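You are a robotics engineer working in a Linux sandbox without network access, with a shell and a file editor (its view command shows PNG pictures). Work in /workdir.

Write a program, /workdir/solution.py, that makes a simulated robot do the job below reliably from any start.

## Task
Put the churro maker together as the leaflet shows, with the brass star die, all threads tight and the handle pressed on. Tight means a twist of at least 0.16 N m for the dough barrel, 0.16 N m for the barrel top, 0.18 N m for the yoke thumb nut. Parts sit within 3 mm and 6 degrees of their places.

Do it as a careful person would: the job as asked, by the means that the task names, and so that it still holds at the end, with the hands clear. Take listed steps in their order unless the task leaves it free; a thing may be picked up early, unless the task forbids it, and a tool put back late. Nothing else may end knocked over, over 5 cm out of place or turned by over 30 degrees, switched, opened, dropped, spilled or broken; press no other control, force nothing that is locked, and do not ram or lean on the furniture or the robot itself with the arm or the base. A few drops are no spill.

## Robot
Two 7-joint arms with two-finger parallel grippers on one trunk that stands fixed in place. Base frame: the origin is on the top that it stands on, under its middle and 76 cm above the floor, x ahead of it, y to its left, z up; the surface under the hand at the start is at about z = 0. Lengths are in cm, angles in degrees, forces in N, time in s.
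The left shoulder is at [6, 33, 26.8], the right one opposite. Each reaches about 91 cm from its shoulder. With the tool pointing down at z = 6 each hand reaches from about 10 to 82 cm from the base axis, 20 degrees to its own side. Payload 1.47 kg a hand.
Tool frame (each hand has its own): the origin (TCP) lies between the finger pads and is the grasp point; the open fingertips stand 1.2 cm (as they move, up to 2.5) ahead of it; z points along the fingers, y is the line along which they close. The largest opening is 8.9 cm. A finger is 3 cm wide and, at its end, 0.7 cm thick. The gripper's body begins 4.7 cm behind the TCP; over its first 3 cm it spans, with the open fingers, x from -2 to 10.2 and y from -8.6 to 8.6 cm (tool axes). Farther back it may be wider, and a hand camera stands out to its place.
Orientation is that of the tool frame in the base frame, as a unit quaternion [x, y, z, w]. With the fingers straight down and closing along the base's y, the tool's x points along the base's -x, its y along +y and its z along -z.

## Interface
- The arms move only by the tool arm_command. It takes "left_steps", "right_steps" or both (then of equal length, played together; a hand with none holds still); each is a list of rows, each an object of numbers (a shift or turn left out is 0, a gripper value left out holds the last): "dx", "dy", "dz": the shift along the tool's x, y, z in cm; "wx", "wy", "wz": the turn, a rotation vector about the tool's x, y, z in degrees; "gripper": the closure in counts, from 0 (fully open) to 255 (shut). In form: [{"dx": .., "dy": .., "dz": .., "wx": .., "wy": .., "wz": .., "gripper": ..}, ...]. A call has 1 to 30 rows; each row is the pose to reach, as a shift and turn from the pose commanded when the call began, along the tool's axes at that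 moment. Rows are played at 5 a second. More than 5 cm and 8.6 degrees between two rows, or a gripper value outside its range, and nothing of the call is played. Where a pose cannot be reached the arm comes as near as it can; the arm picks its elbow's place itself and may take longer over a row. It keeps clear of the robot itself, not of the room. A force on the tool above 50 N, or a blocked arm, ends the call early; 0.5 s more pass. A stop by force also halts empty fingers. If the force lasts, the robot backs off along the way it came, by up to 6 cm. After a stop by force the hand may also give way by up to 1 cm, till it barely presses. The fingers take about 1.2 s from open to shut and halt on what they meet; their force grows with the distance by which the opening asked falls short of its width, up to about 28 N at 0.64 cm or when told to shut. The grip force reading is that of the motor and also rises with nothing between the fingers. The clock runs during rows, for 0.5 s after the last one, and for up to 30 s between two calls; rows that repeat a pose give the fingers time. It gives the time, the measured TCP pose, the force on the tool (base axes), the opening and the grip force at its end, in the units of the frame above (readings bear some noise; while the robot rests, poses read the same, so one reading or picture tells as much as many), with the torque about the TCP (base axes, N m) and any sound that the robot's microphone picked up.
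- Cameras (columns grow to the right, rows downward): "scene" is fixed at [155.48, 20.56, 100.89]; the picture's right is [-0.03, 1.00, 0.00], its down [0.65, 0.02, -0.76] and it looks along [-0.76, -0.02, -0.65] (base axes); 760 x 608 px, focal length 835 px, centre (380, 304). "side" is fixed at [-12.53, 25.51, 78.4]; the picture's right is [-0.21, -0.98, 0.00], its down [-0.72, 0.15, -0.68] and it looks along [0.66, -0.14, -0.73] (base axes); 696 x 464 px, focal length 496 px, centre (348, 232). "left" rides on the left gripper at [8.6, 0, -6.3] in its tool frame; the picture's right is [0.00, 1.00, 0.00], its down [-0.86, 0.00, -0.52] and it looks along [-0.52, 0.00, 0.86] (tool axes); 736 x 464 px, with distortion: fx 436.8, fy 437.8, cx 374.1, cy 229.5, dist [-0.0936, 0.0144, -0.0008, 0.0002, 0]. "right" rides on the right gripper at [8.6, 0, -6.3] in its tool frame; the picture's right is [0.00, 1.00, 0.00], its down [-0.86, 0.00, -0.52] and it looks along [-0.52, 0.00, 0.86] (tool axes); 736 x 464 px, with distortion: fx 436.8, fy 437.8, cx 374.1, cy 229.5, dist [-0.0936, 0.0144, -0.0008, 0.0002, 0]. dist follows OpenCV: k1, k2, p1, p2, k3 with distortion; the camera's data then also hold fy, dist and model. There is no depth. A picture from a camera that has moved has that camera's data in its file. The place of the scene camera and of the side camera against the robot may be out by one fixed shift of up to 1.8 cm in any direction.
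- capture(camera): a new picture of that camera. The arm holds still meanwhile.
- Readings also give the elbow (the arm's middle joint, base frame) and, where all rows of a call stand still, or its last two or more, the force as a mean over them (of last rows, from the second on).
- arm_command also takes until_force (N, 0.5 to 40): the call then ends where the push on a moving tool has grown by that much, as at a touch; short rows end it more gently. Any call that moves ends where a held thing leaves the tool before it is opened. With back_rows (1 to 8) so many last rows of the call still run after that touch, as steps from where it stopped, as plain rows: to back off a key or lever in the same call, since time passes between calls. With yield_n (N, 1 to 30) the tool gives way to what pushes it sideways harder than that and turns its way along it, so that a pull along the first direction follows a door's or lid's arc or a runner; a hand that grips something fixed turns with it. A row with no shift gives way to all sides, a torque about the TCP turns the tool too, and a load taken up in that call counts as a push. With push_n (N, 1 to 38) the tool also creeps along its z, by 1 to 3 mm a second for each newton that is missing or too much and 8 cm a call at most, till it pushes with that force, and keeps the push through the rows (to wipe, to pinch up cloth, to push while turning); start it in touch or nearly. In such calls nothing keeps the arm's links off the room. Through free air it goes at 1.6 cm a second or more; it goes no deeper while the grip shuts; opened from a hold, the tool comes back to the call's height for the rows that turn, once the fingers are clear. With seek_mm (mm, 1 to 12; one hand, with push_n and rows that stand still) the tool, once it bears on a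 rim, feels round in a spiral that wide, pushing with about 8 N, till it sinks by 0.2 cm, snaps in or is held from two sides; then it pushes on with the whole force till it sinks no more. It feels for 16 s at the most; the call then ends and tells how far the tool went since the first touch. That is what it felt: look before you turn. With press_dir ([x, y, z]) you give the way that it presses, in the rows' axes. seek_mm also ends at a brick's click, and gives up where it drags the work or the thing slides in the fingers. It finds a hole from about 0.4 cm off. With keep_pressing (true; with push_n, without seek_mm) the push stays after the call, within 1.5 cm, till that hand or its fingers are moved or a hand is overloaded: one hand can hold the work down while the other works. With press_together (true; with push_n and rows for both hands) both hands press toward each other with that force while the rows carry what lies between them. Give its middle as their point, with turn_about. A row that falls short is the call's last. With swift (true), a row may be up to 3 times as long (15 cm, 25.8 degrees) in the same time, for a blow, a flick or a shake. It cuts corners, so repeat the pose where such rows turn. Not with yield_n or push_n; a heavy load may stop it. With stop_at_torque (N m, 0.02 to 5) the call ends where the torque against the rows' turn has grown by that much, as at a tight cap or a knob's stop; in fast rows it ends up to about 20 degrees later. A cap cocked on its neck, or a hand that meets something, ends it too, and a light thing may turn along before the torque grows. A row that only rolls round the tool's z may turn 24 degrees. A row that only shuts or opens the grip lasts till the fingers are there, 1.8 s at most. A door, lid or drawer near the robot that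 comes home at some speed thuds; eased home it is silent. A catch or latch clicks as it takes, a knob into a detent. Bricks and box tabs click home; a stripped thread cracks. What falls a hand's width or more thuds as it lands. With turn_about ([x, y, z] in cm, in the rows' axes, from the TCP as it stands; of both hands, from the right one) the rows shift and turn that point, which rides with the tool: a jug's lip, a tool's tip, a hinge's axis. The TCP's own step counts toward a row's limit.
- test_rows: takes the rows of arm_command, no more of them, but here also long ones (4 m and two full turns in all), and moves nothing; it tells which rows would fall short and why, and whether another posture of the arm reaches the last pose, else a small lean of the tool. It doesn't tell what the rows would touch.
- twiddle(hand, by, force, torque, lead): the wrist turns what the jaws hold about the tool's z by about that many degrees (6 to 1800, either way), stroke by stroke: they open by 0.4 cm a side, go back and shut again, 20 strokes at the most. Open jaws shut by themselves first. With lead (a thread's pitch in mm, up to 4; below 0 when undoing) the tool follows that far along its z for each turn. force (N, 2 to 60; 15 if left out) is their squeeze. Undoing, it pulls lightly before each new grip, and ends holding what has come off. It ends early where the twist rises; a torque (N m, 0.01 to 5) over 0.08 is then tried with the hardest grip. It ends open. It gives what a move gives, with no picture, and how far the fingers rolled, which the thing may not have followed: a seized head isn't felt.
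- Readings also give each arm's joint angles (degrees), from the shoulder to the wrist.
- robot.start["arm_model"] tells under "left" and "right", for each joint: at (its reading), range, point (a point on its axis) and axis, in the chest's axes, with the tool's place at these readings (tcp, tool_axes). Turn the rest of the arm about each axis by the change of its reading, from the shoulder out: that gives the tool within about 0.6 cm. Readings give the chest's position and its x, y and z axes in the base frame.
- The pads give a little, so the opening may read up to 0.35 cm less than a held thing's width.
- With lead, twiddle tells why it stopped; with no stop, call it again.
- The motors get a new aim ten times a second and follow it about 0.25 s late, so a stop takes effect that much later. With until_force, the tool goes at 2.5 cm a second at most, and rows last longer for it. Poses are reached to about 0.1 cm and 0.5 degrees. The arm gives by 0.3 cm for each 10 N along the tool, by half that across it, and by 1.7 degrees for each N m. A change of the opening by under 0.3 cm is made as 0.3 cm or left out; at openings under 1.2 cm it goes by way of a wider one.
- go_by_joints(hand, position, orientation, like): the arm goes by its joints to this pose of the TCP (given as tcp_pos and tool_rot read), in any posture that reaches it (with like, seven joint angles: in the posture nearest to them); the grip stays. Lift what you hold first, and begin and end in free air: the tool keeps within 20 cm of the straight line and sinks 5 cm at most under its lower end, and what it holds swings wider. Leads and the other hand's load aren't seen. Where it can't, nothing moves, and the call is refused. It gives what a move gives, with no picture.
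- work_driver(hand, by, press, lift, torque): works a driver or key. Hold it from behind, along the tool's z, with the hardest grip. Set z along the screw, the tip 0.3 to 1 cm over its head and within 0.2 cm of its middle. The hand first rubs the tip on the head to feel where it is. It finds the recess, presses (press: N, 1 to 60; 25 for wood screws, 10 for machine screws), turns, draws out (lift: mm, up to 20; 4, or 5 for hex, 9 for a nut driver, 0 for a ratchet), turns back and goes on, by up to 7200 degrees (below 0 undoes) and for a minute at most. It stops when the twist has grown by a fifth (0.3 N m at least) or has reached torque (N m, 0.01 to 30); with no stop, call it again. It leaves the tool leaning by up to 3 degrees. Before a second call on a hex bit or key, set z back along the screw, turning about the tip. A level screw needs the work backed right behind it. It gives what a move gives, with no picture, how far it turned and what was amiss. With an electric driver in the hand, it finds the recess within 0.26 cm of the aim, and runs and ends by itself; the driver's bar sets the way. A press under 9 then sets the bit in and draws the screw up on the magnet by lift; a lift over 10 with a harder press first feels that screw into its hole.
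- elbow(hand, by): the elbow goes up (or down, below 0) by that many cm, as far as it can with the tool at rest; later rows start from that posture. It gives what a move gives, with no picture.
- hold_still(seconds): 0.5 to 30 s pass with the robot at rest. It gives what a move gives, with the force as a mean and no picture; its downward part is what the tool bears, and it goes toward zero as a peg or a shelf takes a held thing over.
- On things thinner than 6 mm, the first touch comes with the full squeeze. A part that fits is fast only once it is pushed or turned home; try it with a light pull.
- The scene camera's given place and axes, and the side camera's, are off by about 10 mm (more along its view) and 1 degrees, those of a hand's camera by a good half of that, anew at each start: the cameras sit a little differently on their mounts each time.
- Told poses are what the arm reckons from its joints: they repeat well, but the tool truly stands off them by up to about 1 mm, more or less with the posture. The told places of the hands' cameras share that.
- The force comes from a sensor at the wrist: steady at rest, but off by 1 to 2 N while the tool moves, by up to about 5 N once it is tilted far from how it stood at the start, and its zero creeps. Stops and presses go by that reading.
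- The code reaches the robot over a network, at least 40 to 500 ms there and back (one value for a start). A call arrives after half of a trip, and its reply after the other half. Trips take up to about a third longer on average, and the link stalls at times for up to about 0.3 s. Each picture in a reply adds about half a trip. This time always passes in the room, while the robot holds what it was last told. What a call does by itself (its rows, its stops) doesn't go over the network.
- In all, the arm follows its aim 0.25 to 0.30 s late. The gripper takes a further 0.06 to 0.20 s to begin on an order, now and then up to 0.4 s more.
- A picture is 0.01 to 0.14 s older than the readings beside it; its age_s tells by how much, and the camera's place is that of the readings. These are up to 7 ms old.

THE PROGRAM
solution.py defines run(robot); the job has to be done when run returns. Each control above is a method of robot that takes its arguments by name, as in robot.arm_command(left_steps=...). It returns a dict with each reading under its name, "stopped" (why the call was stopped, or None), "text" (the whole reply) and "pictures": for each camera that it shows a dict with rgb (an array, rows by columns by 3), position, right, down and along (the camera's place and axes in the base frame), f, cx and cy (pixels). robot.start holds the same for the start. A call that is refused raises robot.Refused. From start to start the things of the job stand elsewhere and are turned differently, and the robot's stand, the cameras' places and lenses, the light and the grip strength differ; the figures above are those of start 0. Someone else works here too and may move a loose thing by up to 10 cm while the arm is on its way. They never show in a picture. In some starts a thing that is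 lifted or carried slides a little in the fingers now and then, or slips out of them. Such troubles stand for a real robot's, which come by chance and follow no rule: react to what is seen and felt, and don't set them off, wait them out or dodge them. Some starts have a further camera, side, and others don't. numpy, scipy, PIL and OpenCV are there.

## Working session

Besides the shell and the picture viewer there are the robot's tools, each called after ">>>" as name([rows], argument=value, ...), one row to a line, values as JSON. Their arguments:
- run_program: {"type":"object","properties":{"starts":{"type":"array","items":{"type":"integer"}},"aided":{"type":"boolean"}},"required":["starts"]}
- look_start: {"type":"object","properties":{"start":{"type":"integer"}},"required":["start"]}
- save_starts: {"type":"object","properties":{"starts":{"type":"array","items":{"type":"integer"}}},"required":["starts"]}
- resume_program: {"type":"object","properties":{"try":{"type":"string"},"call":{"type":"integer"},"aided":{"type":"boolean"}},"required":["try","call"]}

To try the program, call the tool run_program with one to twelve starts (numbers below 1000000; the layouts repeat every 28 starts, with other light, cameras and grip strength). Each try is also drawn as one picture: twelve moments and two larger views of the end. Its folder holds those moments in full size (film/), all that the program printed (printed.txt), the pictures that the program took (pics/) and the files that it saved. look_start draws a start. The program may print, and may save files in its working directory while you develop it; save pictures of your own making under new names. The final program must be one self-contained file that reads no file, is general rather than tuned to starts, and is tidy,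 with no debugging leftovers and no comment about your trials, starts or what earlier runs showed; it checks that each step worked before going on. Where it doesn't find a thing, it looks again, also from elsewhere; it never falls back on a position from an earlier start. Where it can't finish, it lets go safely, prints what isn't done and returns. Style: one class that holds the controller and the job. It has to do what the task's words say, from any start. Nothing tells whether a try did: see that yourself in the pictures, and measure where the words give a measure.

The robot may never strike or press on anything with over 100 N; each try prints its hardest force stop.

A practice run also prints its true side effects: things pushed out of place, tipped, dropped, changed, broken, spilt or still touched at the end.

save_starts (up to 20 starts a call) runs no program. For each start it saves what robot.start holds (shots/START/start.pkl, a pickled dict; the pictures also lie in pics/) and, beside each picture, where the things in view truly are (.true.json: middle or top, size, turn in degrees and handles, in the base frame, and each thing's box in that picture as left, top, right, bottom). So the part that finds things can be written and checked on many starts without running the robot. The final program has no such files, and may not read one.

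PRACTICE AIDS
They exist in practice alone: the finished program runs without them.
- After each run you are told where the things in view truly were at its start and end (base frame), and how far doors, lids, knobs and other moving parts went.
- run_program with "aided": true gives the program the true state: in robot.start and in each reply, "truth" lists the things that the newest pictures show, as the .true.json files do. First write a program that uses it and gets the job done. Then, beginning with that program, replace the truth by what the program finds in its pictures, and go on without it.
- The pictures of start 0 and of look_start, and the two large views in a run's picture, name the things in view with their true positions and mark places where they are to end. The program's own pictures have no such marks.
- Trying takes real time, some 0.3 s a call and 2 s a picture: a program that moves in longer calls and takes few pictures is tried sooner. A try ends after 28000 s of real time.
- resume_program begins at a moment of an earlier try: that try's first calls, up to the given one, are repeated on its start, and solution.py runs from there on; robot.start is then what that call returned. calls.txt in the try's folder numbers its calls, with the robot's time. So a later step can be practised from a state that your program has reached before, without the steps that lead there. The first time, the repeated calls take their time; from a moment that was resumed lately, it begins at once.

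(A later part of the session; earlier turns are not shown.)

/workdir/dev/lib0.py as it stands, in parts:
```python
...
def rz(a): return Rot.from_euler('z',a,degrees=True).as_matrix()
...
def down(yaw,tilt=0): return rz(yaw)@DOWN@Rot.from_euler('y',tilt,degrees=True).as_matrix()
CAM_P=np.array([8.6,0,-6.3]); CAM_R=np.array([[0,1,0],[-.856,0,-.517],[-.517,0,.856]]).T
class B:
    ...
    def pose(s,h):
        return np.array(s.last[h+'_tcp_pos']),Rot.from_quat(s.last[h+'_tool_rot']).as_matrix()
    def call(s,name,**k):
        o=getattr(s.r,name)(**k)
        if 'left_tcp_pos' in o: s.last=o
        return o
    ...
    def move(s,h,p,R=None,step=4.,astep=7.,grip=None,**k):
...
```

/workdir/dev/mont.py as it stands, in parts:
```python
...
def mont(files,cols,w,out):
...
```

View /workdir/runs/003_start0/film.png

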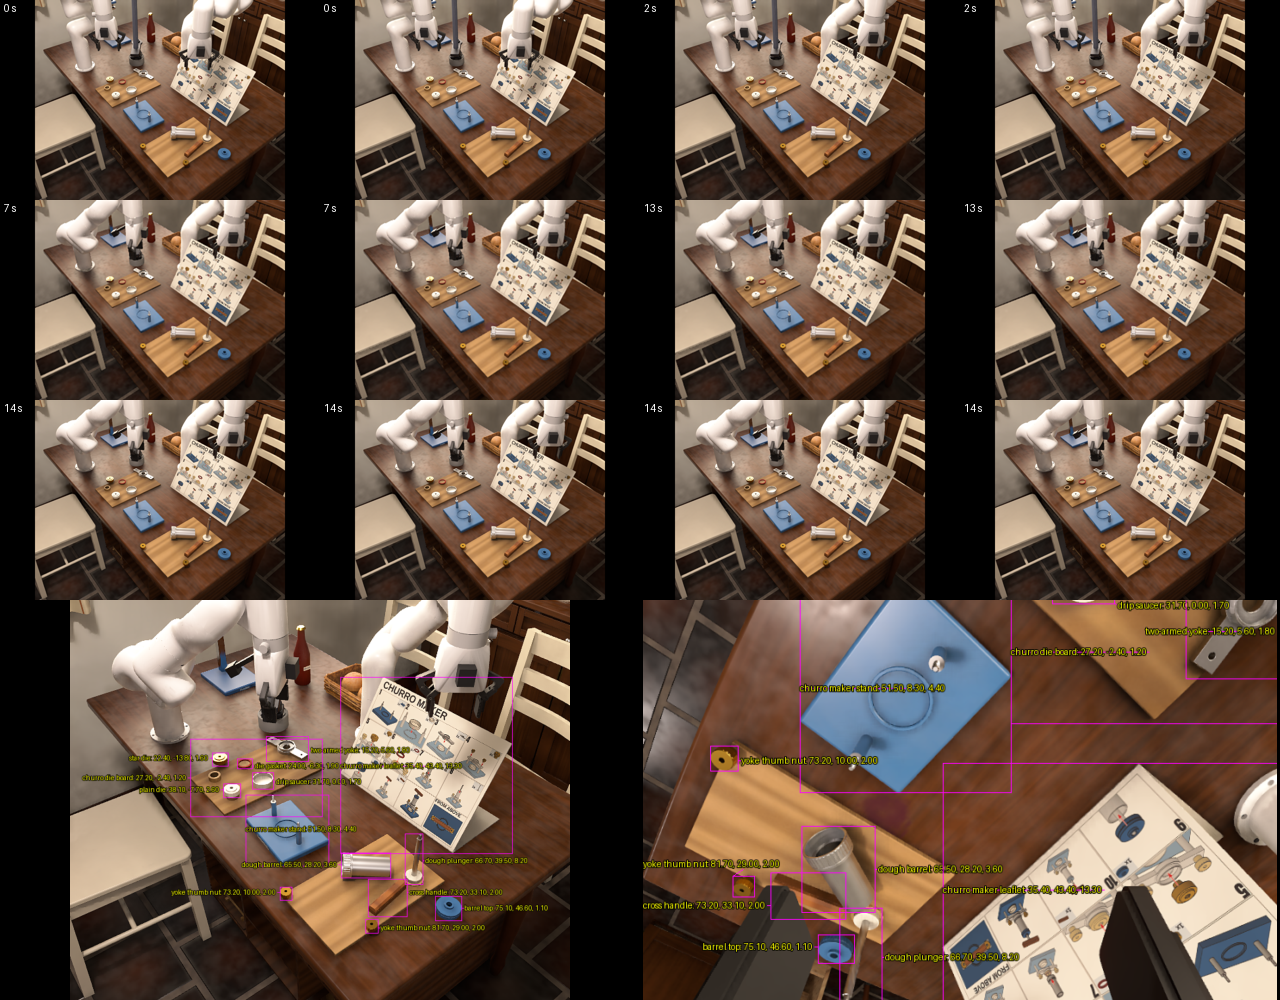

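```bash
cd /workdir; cat > dev/kin.py <<'E'
class Kin:
    def __init__(s,m,chest):
        s.at=np.array(m['at']); s.lo,s.hi=np.array(m['range']).T
        s.pt=np.array(m['point'])+chest; s.ax=np.array(m['axis']); s.ax/=np.linalg.norm(s.ax,axis=1)[:,None]
        s.tcp=np.array(m['tcp'])+chest; s.R=np.array(m['tool_axes']).T
    def fk(s,q):
        Rs=Rot.from_rotvec(s.ax*np.radians(q-s.at)[:,None]).as_matrix()
        R=np.eye(3);t=np.zeros(3);P=[];A=[]
        for i in range(7):
            P.append(R@s.pt[i]+t);A.append(R@s.ax[i])
            t=t+R@(s.pt[i]-Rs[i]@s.pt[i]);R=R@Rs[i]
        return R@s.tcp+t,R@s.R,np.array(P),np.array(A)
    def ik(s,p,R,q0,it=60,margin=3,pref=None):
        q=np.array(q0,float)
        for i in range(it):
            t,Q,P,A=s.fk(q)
            e=np.r_[(p-t)/20,Rot.from_matrix(R@Q.T).as_rotvec()]
            J=np.vstack([np.cross(A,t-P).T/20,A.T])
            if np.linalg.norm(e)<1e-3 and (pref is None or i>20): return q,True
            Ji=J.T@np.linalg.inv(J@J.T+1e-3*np.eye(6))
            d=Ji@e
            if pref is not None and i<20: d+=(np.eye(7)-Ji@J)@np.radians(pref-q)*0.3
            d*=min(1,0.4/np.abs(d).max())
            q=np.clip(q+np.degrees(d),s.lo+margin,s.hi-margin)
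        return q,False
E
cat > dev/t.py <<'E'
exec(open('dev/lib0.py').read()); exec(open('dev/kin.py').read())
d=pickle.load(open('shots/0/start.pkl','rb'))
np.set_printoptions(precision=2,suppress=True)
for h in ['left','right']:
    k=Kin(d['arm_model'][h],np.array(d['chest position']))
    t,R,P,A=k.fk(np.zeros(7)); print(t,R,P,A,sep='\n')
print(k.fk(np.array([7.0, 77.0, 130.3, 70.7, -89.7, 131.8, -175.4]))[0])
E
python3 dev/t.py
```

```text
[ -4.07  33.02 115.04]
[[-1. -0.  0.]
 [ 0. -1. -0.]
 [ 0. -0.  1.]]
[[  6.    33.    26.8 ]
 [  6.    33.    26.8 ]
 [  6.01  33.01  56.1 ]
 [ 11.26  33.    56.11]
 [  3.51  33.01  90.36]
 [  3.51  33.01  90.36]
 [ -4.08  33.01 100.06]]
[[ 0.  0. -1.]
 [ 0.  1.  0.]
 [-0.  0. -1.]
 [ 0.  1.  0.]
 [-0.  0. -1.]
 [ 0.  1.  0.]
 [-0.  0. -1.]]
[ -4.09 -32.99 115.03]
[[-1. -0. -0.]
 [ 0. -1.  0.]
 [-0.  0.  1.]]
[[  6.   -33.    26.8 ]
 [  6.   -33.    26.8 ]
 [  6.   -33.    56.1 ]
 [ 11.25 -33.    56.1 ]
 [  3.51 -33.    90.35]
 [  3.51 -33.    90.35]
 [ -4.09 -33.   100.05]]
[[ 0.  0.  1.]
 [ 0.  1.  0.]
 [-0.  0.  1.]
 [ 0.  1. -0.]
 [ 0. -0.  1.]
 [ 0.  1. -0.]
 [-0.  0.  1.]]
[45.05  6.2  34.99]
```

```bash
cd /workdir; cat > dev/lib1.py <<'E'
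class C(B):
    def __init__(s,robot):
        B.__init__(s,robot)
        s.k={h:Kin(robot.start['arm_model'][h],np.array([0,0,26.8])) for h in('left','right')} if 'arm_model' in robot.start else None
        s.pics=[]
    def q(s,h): return np.array(s.last[h+'_joint angles'])
    def solve(s,h,p,R):
        k=s.k[h]; best=None
        sg=-1 if h=='left' else 1
        az=np.degrees(np.arctan2(p[1]-k.pt[0][1],p[0]-6))*sg
        for j7 in(-120,0,120):
            q0=np.array([az,0,0,100,0,80,j7])
            q,ok=k.ik(np.array(p,float),R,q0,pref=np.array([az,0,0,100,0,80,0]))
            if ok:
                c=np.abs(q-s.q(h)).sum()*0.3+abs(q[2])+abs(q[4])*.5
                if best is None or c<best[0]: best=(c,q)
        return best
    def go(s,h,p,R):
        b=s.solve(h,p,R)
        if b is None: print('no ik',p); return None
        try: o=s.call('go_by_joints',hand=h,position=[float(x) for x in p],orientation=[float(x) for x in Rot.from_matrix(R).as_quat()],like=[float(x) for x in b[1]])
        except s.r.Refused as e: print('refused',e); return None
        print('go',h,np.round(p,1),np.round(b[1]),o[h+'_joint angles'],o[h+'_tcp_pos'],o['stopped'],o['clock'])
        return o
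    def view(s,h,target,dist,azim,elev,rolls=range(0,360,30),zmin=8,tag=''):
        a=np.array([np.cos(np.radians(azim))*np.cos(np.radians(elev)),np.sin(np.radians(azim))*np.cos(np.radians(elev)),-np.sin(np.radians(elev))])
        r=np.array([np.sin(np.radians(azim)),-np.cos(np.radians(azim)),0]); d=np.cross(a,r)
        c=np.array(target)-a*dist; opts=[]
        for ro in rolls:
            R=np.c_[r,d,a]@rz(ro)@CAM_R.T
            R=Rot.from_matrix(R).as_matrix()
            p=c-R@CAM_P
            if p[2]<zmin: continue
            b=s.solve(h,p,R)
            if b: opts.append((b[0],ro,p,R))
        for _,ro,p,R in sorted(opts,key=lambda x:x[0])[:3]:
            if s.go(h,p,R):
                o=s.r.capture(camera=h); pic=o['pictures'][h]; pic['truth']=o.get('truth'); pic['tcp']=s.pose(h); pic['tag']=tag
                s.pics.append(pic); print('pic',len(s.pics)-1,tag,ro); return pic
        print('no view',tag)
    def save(s): pickle.dump(s.pics,open('pics.pkl','wb'))
E
cat > dev/e1.py <<'E'
def run(robot):
    b=C(robot)
    o=b.move('left',[50,60,48],down(0))
    yaw=42
    u=np.array([np.cos(np.radians(yaw)),np.sin(np.radians(yaw)),0])
    n=np.array([np.sin(np.radians(yaw)),-np.cos(np.radians(yaw)),0])
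    c=np.array([35.4,43.4,13.3])
    b.view('right',c,38,132,35,zmin=15)
    for du in(-12,0,12):
        for dz in (5,-5):
            b.view('right',c+u*du+[0,0,dz]-n*dz*0.7,21,132,35,zmin=12)
    b.save()
E
cat dev/lib0.py dev/kin.py dev/lib1.py dev/e1.py > solution.py
```

```text
(no output)
```

>>> run_program(starts=[0], aided=true)

```text
start 0: the program ran to its end; ended at 19 s after 15 calls; force stops 0; side effects: none; picture: runs/004_start0/film.png
truly, at the start (base frame, cm): churro maker stand middle [51.5, 8.3, 4.4], turned 35.0 degrees; drip saucer middle [31.7, 0.0, 1.7], turned 39.0 degrees; two-armed yoke middle [15.2, 5.6, 1.8], turned 51.0 degrees; star die middle [22.4, -13.8, 1.6], turned -142.0 degrees; die gasket middle [24.0, -6.3, 1.9], turned 39.0 degrees; dough plunger middle [66.7, 39.5, 8.2], turned 39.0 degrees; yoke thumb nut middle [73.2, 10.0, 2.0], turned 56.0 degrees; yoke thumb nut middle [81.7, 29.0, 2.0], turned -153.0 degrees; dough barrel middle [65.5, 28.2, 3.6], turned 91.0 degrees; barrel top middle [75.1, 46.6, 1.1], turned -29.0 degrees; cross handle middle [73.2, 33.1, 2.0], turned -42.0 degrees; churro maker leaflet middle [35.4, 43.4, 13.3], turned 42.0 degrees; plain die middle [38.1, -7.7, 2.6], turned 39.0 degrees; churro die board middle [27.2, -2.4, 1.2], turned 39.0 degrees; churro barrel board middle [69.8, 27.9, 0.7], turned 39.0 degrees
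truly, at the end (base frame, cm): churro maker stand middle [51.5, 8.3, 4.4], turned 35.0 degrees; drip saucer middle [31.7, 0.0, 1.7], turned 39.0 degrees; two-armed yoke middle [15.2, 5.6, 1.8], turned 51.0 degrees; star die middle [22.4, -13.8, 1.6], turned -142.0 degrees; die gasket middle [24.0, -6.3, 1.9], turned 39.0 degrees; dough plunger middle [66.7, 39.5, 8.2], turned 39.0 degrees; yoke thumb nut middle [73.2, 10.0, 2.0], turned 56.0 degrees; yoke thumb nut middle [81.7, 29.0, 2.0], turned -153.0 degrees; dough barrel middle [65.5, 28.2, 3.6], turned 91.0 degrees; barrel top middle [75.1, 46.6, 1.1], turned -29.0 degrees; cross handle middle [73.2, 33.1, 2.0], turned -42.0 degrees; churro maker leaflet middle [35.4, 43.4, 13.3], turned 42.0 degrees; churro barrel board middle [69.8, 27.9, 0.7], turned 39.0 degrees
move left [50 60 48] -> [50.11 57.55 46.42] ang 0.16 None [-0.2, -0.3, 0.1] [118.4, -60.9, -46.0, 53.1, -87.6, 140.9, -175.4] 2.6
go right [47.4 24.8 31.1] [45. 25.  3. 85. 44. 44. 23.] [43.9, 25.1, 4.4, 84.7, 43.6, 44.6, 23.6] [47.45, 24.79, 31.17] None 6.9
pic 0  120
go right [26.8 29.7 26.4] [ 70.  14.   1. 109.  50.  20.  30.] [70.6, 14.1, 0.0, 109.5, 51.3, 20.5, 28.8] [26.83, 29.62, 26.36] None 8.7
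pic 1  120
go right [32.1 26.1 17.6] [ 67.  23.  -5. 104.  39.  34.  59.] [65.9, 23.0, -3.9, 104.2, 38.6, 33.9, 59.2] [32.07, 26.09, 17.52] None 10.5
pic 2  150
go right [35.7 37.7 26.4] [62. 35.  3. 79. 39. 31. 37.] [61.5, 35.4, 3.5, 78.6, 38.3, 30.8, 37.6] [35.72, 37.76, 26.38] None 12.4
pic 3  120
go right [41.  34.1 17.6] [59. 47. -3. 66. 31. 48. 66.] [60.7, 46.9, -5.0, 65.9, 33.4, 48.9, 65.2] [41.02, 34.19, 17.59] None 14.2
pic 4  150
go right [45.  44.5 24.7] [50. 67. 23. 38. 33. 34.  5.] [50.9, 66.7, 21.7, 37.3, 33.9, 34.3, 4.6] [45.04, 44.52, 24.72] None 16.7
pic 5  90
go right [49.7 39.3 14.7] [ 40.  68.  29.  52.  42.  28. -15.] [39.7, 67.9, 30.4, 51.8, 40.5, 27.7, -14.5] [49.67, 39.36, 14.77] None 18.3
pic 6  90
```

```bash
cd /workdir; ls runs/004_start0; cat > dev/cam.py <<'E'
import numpy as np,cv2
def project(pic,P):
    P=np.asarray(P,float); sh=P.shape[:-1]; d=P.reshape(-1,3)-pic['position']
    z=d@pic['along']; x=d@pic['right']/z; y=d@pic['down']/z
    if 'dist' in pic:
        k1,k2,p1,p2,k3=pic['dist']; r2=x*x+y*y; g=1+r2*(k1+r2*(k2+r2*k3))
        x,y=x*g+2*p1*x*y+p2*(r2+2*x*x),y*g+p1*(r2+2*y*y)+2*p2*x*y
    return np.stack([pic['cx']+pic['f']*x,pic['cy']+pic.get('fy',pic['f'])*y],-1).reshape(sh+(2,))
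def plane(pic,o,u,v,w,h,res):
    a,b=np.meshgrid(np.arange(-w/2,w/2,res),np.arange(-h/2,h/2,res))
    m=project(pic,np.array(o)+a[...,None]*u+b[...,None]*v).astype(np.float32)
    return cv2.remap(pic['rgb'],m[...,0],m[...,1],cv2.INTER_CUBIC)
E
cat > dev/t.py <<'E'
import pickle,sys; sys.path.insert(0,'dev')
from cam import *
P=pickle.load(open('runs/004_start0/pics.pkl','rb'))
yaw=np.radians(42);u=np.array([np.cos(yaw),np.sin(yaw),0]);n=np.array([np.sin(yaw),-np.cos(yaw),0]);c=np.array([35.4,43.4,13.3])
v=n*19.3+np.array([0,0,-26.5]);v/=np.linalg.norm(v)
cv2.imwrite('v/a.png',plane(P[0],c,u,v,44,35,.04)[...,::-1])
ims=[]
i=1
for du in(-12,0,12):
    for dz in (5,-5):
        ims.append(plane(P[i],c+u*du*1.1-v*dz*1.5,u,v,18,18,.027)[...,::-1]); i+=1
cv2.imwrite('v/b.png',np.vstack([np.hstack(ims[0::2]),np.hstack(ims[1::2])]))
E
python3 dev/t.py
```

```text
calls.txt
film
film.png
pics
pics.pkl
printed.txt
solution.py
```

View /workdir/v/a.png

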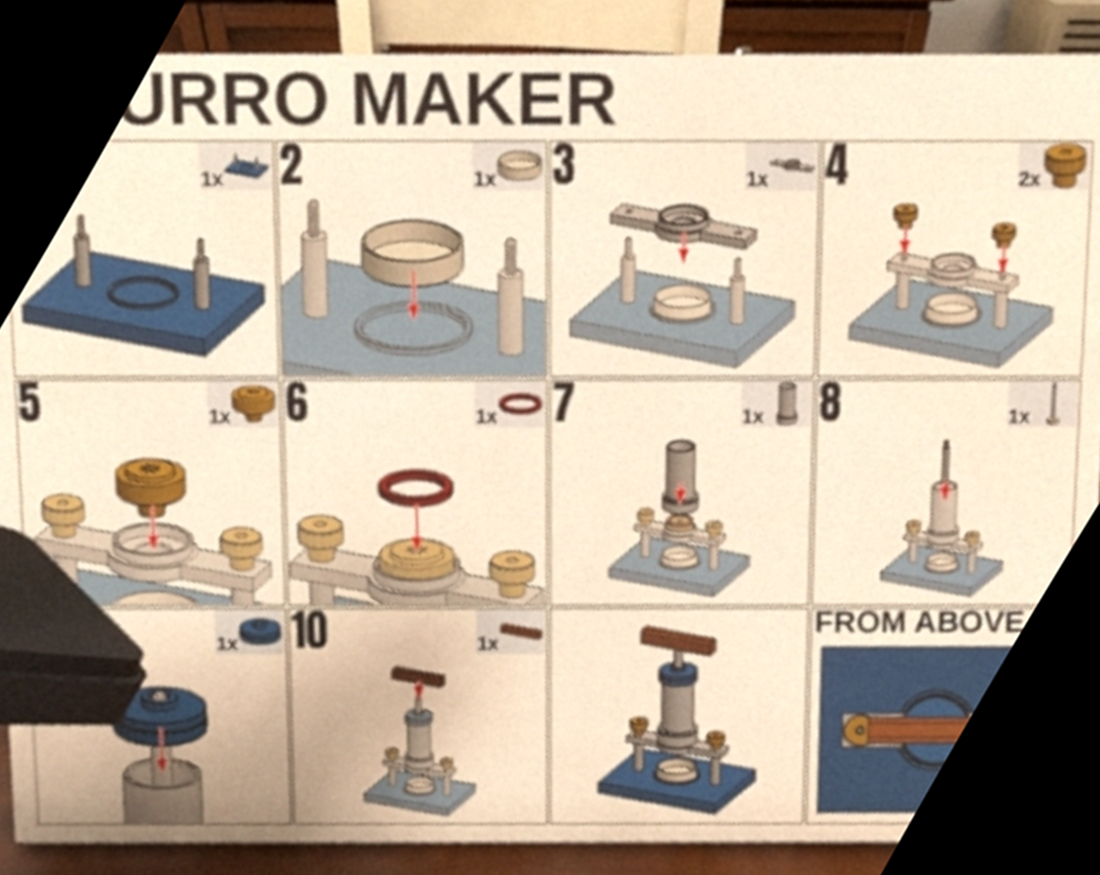

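View /workdir/v/b.png

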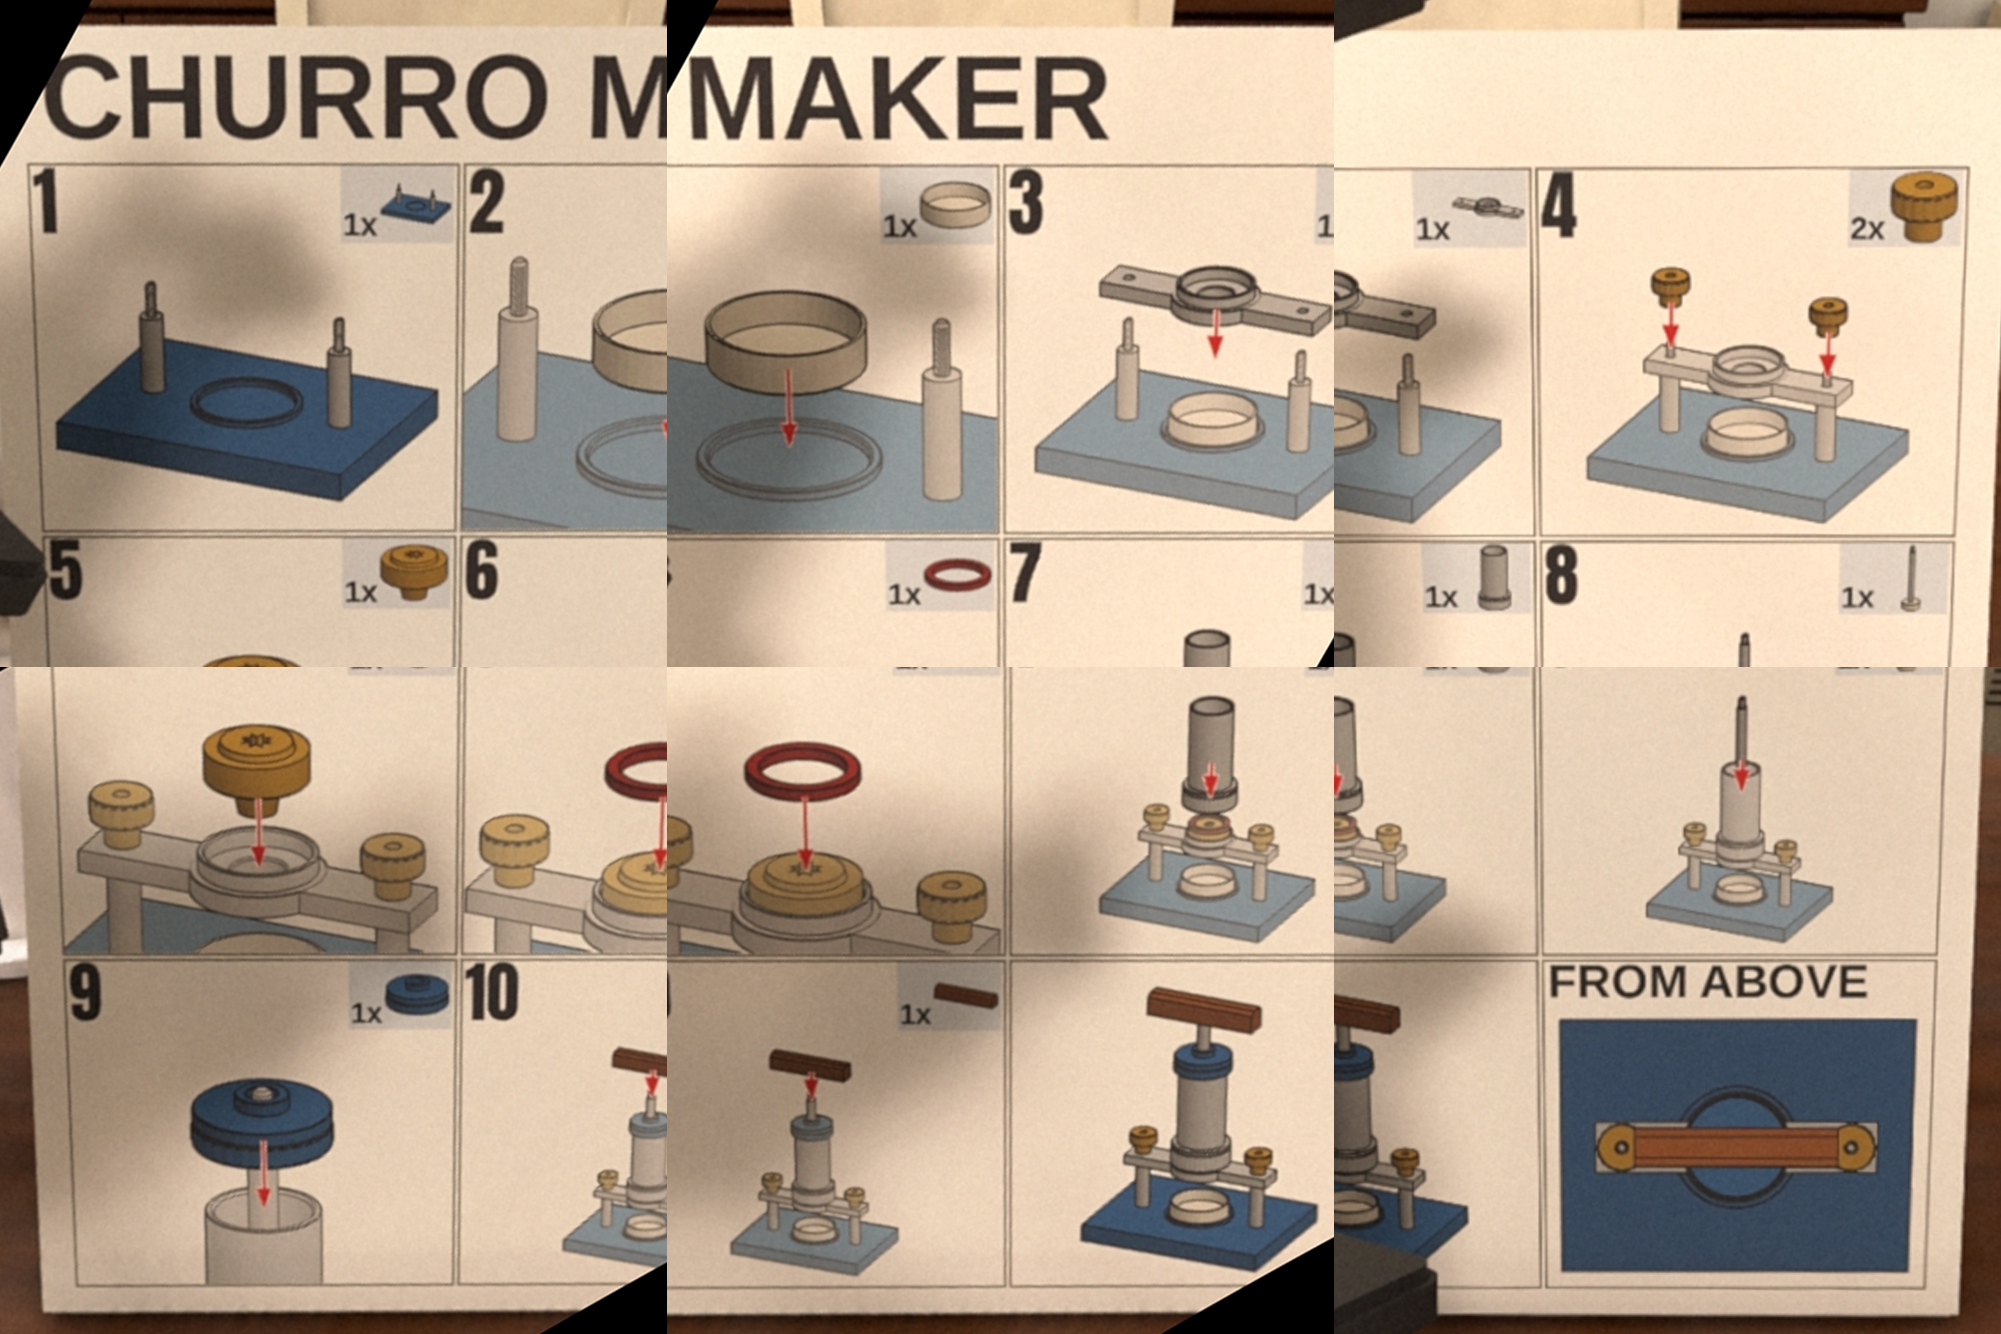

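```bash
cd /workdir; cat > dev/e1.py <<'E'
def run(robot):
    b=C(robot)
    T={}
    for t in robot.start['truth']: T.setdefault(t['name'],[]).append(t)
    o=b.move('left',[50,50,42],down(0))
    def g(n,i=0): return np.array(T[n][i]['centre'])
    for n,d in [('churro maker stand',24),('drip saucer',17),('two-armed yoke',20),('star die',17),('die gasket',17),('plain die',17)]:
        b.view('right',g(n),d,45,89,zmin=5,tag=n)
        b.view('right',g(n),d+2,130,35,zmin=9,tag=n)
        b.view('right',g(n),d+2,60,50,zmin=8,tag=n)
    b.view('right',g('churro maker stand')+[0,0,2],22,125,15,zmin=8,tag='standside')
    b.go('right',[30,-30,35],down(180))
    for n,d in [('dough barrel',22),('yoke thumb nut',17),('cross handle',20),('barrel top',17)]:
        b.go('left',[60,25,35],down(180))
        b.view('left',g(n),d,0,89,zmin=5,tag=n)
        b.go('left',[60,25,35],down(180))
        b.view('left',g(n),d+2,90 if n!='barrel top' else -45,45,zmin=8,tag=n)
    b.go('left',[60,25,35],down(180))
    b.view('left',g('dough plunger')+[0,0,7],16,0,89,zmin=17,tag='pl')
    b.view('left',g('dough plunger')+[0,0,7],16,90,50,zmin=17,tag='pl')
    b.view('left',g('dough plunger')+[0,0,2],25,90,30,zmin=12,tag='pl')
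    b.save()
E
cat dev/lib0.py dev/kin.py dev/lib1.py dev/e1.py > solution.py
```

```text
(no output)
```

>>> run_program(starts=[0], aided=true)

```text
start 0: the program ran to its end; ended at 117 s after 72 calls; force stops 0; side effects: none; picture: runs/005_start0/film.png
truly, at the start (base frame, cm): churro maker stand middle [51.5, 8.3, 4.4], turned 35.0 degrees; drip saucer middle [31.7, 0.0, 1.7], turned 39.0 degrees; two-armed yoke middle [15.2, 5.6, 1.8], turned 51.0 degrees; star die middle [22.4, -13.8, 1.6], turned -142.0 degrees; die gasket middle [24.0, -6.3, 1.9], turned 39.0 degrees; dough plunger middle [66.7, 39.5, 8.2], turned 39.0 degrees; yoke thumb nut middle [73.2, 10.0, 2.0], turned 56.0 degrees; yoke thumb nut middle [81.7, 29.0, 2.0], turned -153.0 degrees; dough barrel middle [65.5, 28.2, 3.6], turned 91.0 degrees; barrel top middle [75.1, 46.6, 1.1], turned -29.0 degrees; cross handle middle [73.2, 33.1, 2.0], turned -42.0 degrees; churro maker leaflet middle [35.4, 43.4, 13.3], turned 42.0 degrees; plain die middle [38.1, -7.7, 2.6], turned 39.0 degrees; churro die board middle [27.2, -2.4, 1.2], turned 39.0 degrees; churro barrel board middle [69.8, 27.9, 0.7], turned 39.0 degrees
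truly, at the end (base frame, cm): churro maker stand middle [51.5, 8.3, 4.4], turned 35.0 degrees; drip saucer middle [31.7, 0.0, 1.7], turned 39.0 degrees; two-armed yoke middle [15.2, 5.6, 1.8], turned 51.0 degrees; star die middle [22.4, -13.8, 1.6], turned -142.0 degrees; die gasket middle [24.0, -6.3, 1.9], turned 39.0 degrees; dough plunger middle [66.2, 47.1, 1.7], turned -4.0 degrees; yoke thumb nut middle [73.7, 17.4, 2.0], turned 54.0 degrees; yoke thumb nut middle [81.7, 29.0, 2.0], turned -153.0 degrees; dough barrel middle [63.1, 28.2, 3.6], turned 175.0 degrees; barrel top middle [75.1, 46.6, 1.1], turned -29.0 degrees; cross handle middle [73.2, 33.1, 2.0], turned -42.0 degrees; churro barrel board middle [69.8, 27.9, 0.7], turned 39.0 degrees; churro maker leaflet middle [35.4, 43.4, 13.3], turned 42.0 degrees; plain die middle [38.1, -7.7, 2.6], turned 39.0 degrees; churro die board middle [27.2, -2.4, 1.2], turned 39.0 degrees
.  8.] [12.0, 14.2, -4.3, 79.1, 1.2, 86.6, 7.6] [59.97, 25.0, 35.0] None 75.4
go left [65.5 21.1 16.5] [ 10.  33.   8.  82. -19.  70. -66.] [9.3, 33.3, 9.3, 81.7, -19.5, 70.9, -65.5] [65.51, 21.06, 16.53] None 77.9
pic 20 dough barrel 180
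go left [60 25 35] [ 9. 14. -1. 79.  0. 87.  8.] [9.2, 14.5, -1.0, 78.7, 0.2, 86.9, 8.4] [60.0, 25.05, 34.99] None 80.4
go left [69.5 12.1  9.1] [  4.  34.  14. 109.   0.   7. -17.] [4.6, 34.1, 14.0, 108.8, 0.3, 6.8, -16.3] [69.53, 11.96, 9.1] None 83.1
pic 21 yoke thumb nut 30
go left [60 25 35] [ 9. 14. -1. 79.  0. 87.  8.] [5.8, 14.3, 3.2, 79.0, -0.9, 86.7, 9.0] [59.98, 25.05, 35.0] None 85.8
go left [71.1  6.  11. ] [ 31.  51.  -3.  64. -23.  62. -27.] [30.1, 51.6, -2.4, 63.0, -23.0, 62.4, -26.7] [71.2, 6.1, 11.05] None 87.5
pic 22 yoke thumb nut 150
go left [60 25 35] [ 9. 14. -1. 79.  0. 87.  8.] [9.6, 14.2, -1.5, 79.2, 0.6, 86.4, 7.9] [60.01, 25.01, 34.95] None 89.3
go left [68.9 33.1 12.1] [ -0.  24.   0. 119.   0.   5.  -0.] [0.1, 23.6, -0.2, 119.3, 0.7, 5.1, -0.7] [68.94, 33.17, 12.05] None 92.0
pic 23 cross handle 0
go left [60 25 35] [ 9. 14. -1. 79.  0. 87.  8.] [7.3, 14.4, 1.5, 78.8, -0.6, 86.9, 8.8] [59.96, 24.98, 34.97] None 94.7
go left [71.1 27.  13.1] [  8.  33.   2.  91. -29.  47. -37.] [7.7, 33.5, 3.5, 91.3, -29.9, 47.1, -36.7] [71.12, 26.92, 13.1] None 96.7
pic 24 cross handle 150
go left [60 25 35] [ 9. 14. -1. 79.  0. 87.  8.] [7.6, 14.5, 1.2, 78.8, -0.5, 86.8, 9.0] [60.04, 24.97, 34.96] None 98.7
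go left [71.4 44.5  8.2] [ 13.  36. -23. 109.  -1.   8.  28.] [11.2, 34.6, -21.5, 107.2, -1.2, 11.1, 27.6] [71.91, 44.48, 9.87] None 101.3
pic 25 barrel top 330
go left [60 25 35] [ 9. 14. -1. 79.  0. 87.  8.] [9.8, 14.3, -1.8, 79.0, 0.6, 86.7, 8.0] [60.0, 25.01, 34.99] None 103.9
go left [72.6 49.1 10.5] [ -8.  46. -13.  74.  26.  57. 104.] [-7.5, 46.1, -14.5, 73.6, 27.4, 57.6, 103.8] [72.55, 49.15, 10.45] None 106.7
pic 26 barrel top 180
go left [60 25 35] [ 9. 14. -1. 79.  0. 87.  8.] [6.8, 14.3, 1.9, 78.9, -0.5, 86.8, 8.7] [59.95, 25.01, 35.03] None 109.8
go left [62.5 39.5 21.3] [ -8.   3.   2. 129.  12.  16. -17.] [-4.1, 3.4, -2.4, 129.1, 13.0, 16.0, -18.0] [62.45, 39.56, 21.24] None 112.3
pic 27 pl 0
go left [63.1 37.1 21.2] [ -1.   6.   1. 122. -44.  31.  -5.] [4.9, 6.3, -5.0, 122.0, -43.1, 30.3, -5.7] [63.16, 37.1, 21.27] None 114.7
pic 28 pl 120
go left [64.6 28.1 20.9] [ 14.  19.   3. 101. -42.  60. -30.] [13.5, 19.3, 2.7, 101.4, -41.9, 59.9, -30.2] [64.7, 28.22, 20.9] None 116.6
pic 29 pl 150
```

```bash
cd /workdir; cat > dev/t.py <<'E'
import pickle,sys; sys.path.insert(0,'dev')
from cam import *; from mont import mont
P=pickle.load(open('runs/005_start0/pics.pkl','rb'))
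ims=[]
for i,p in enumerate(P):
    im=p['rgb'][...,::-1]
    w=200 if ('stand' in p['tag'] or 'yoke'==p['tag'][-4:] or 'barrel'==p['tag'][-6:] or 'handle' in p['tag'] or p['tag']=='pl') else 110
    im=np.ascontiguousarray(im[230-w:230+w,374-w:374+w]); im=cv2.resize(im,(400,400),interpolation=cv2.INTER_CUBIC); cv2.putText(im,f"{i} {p['tag']}",(3,14),0,.5,(0,255,0)); ims.append(im)
mont(ims[:15],5,400,'v/a.png'); mont(ims[15:],5,400,'v/b.png')
E
python3 dev/t.py
```

```text
(no output)
```

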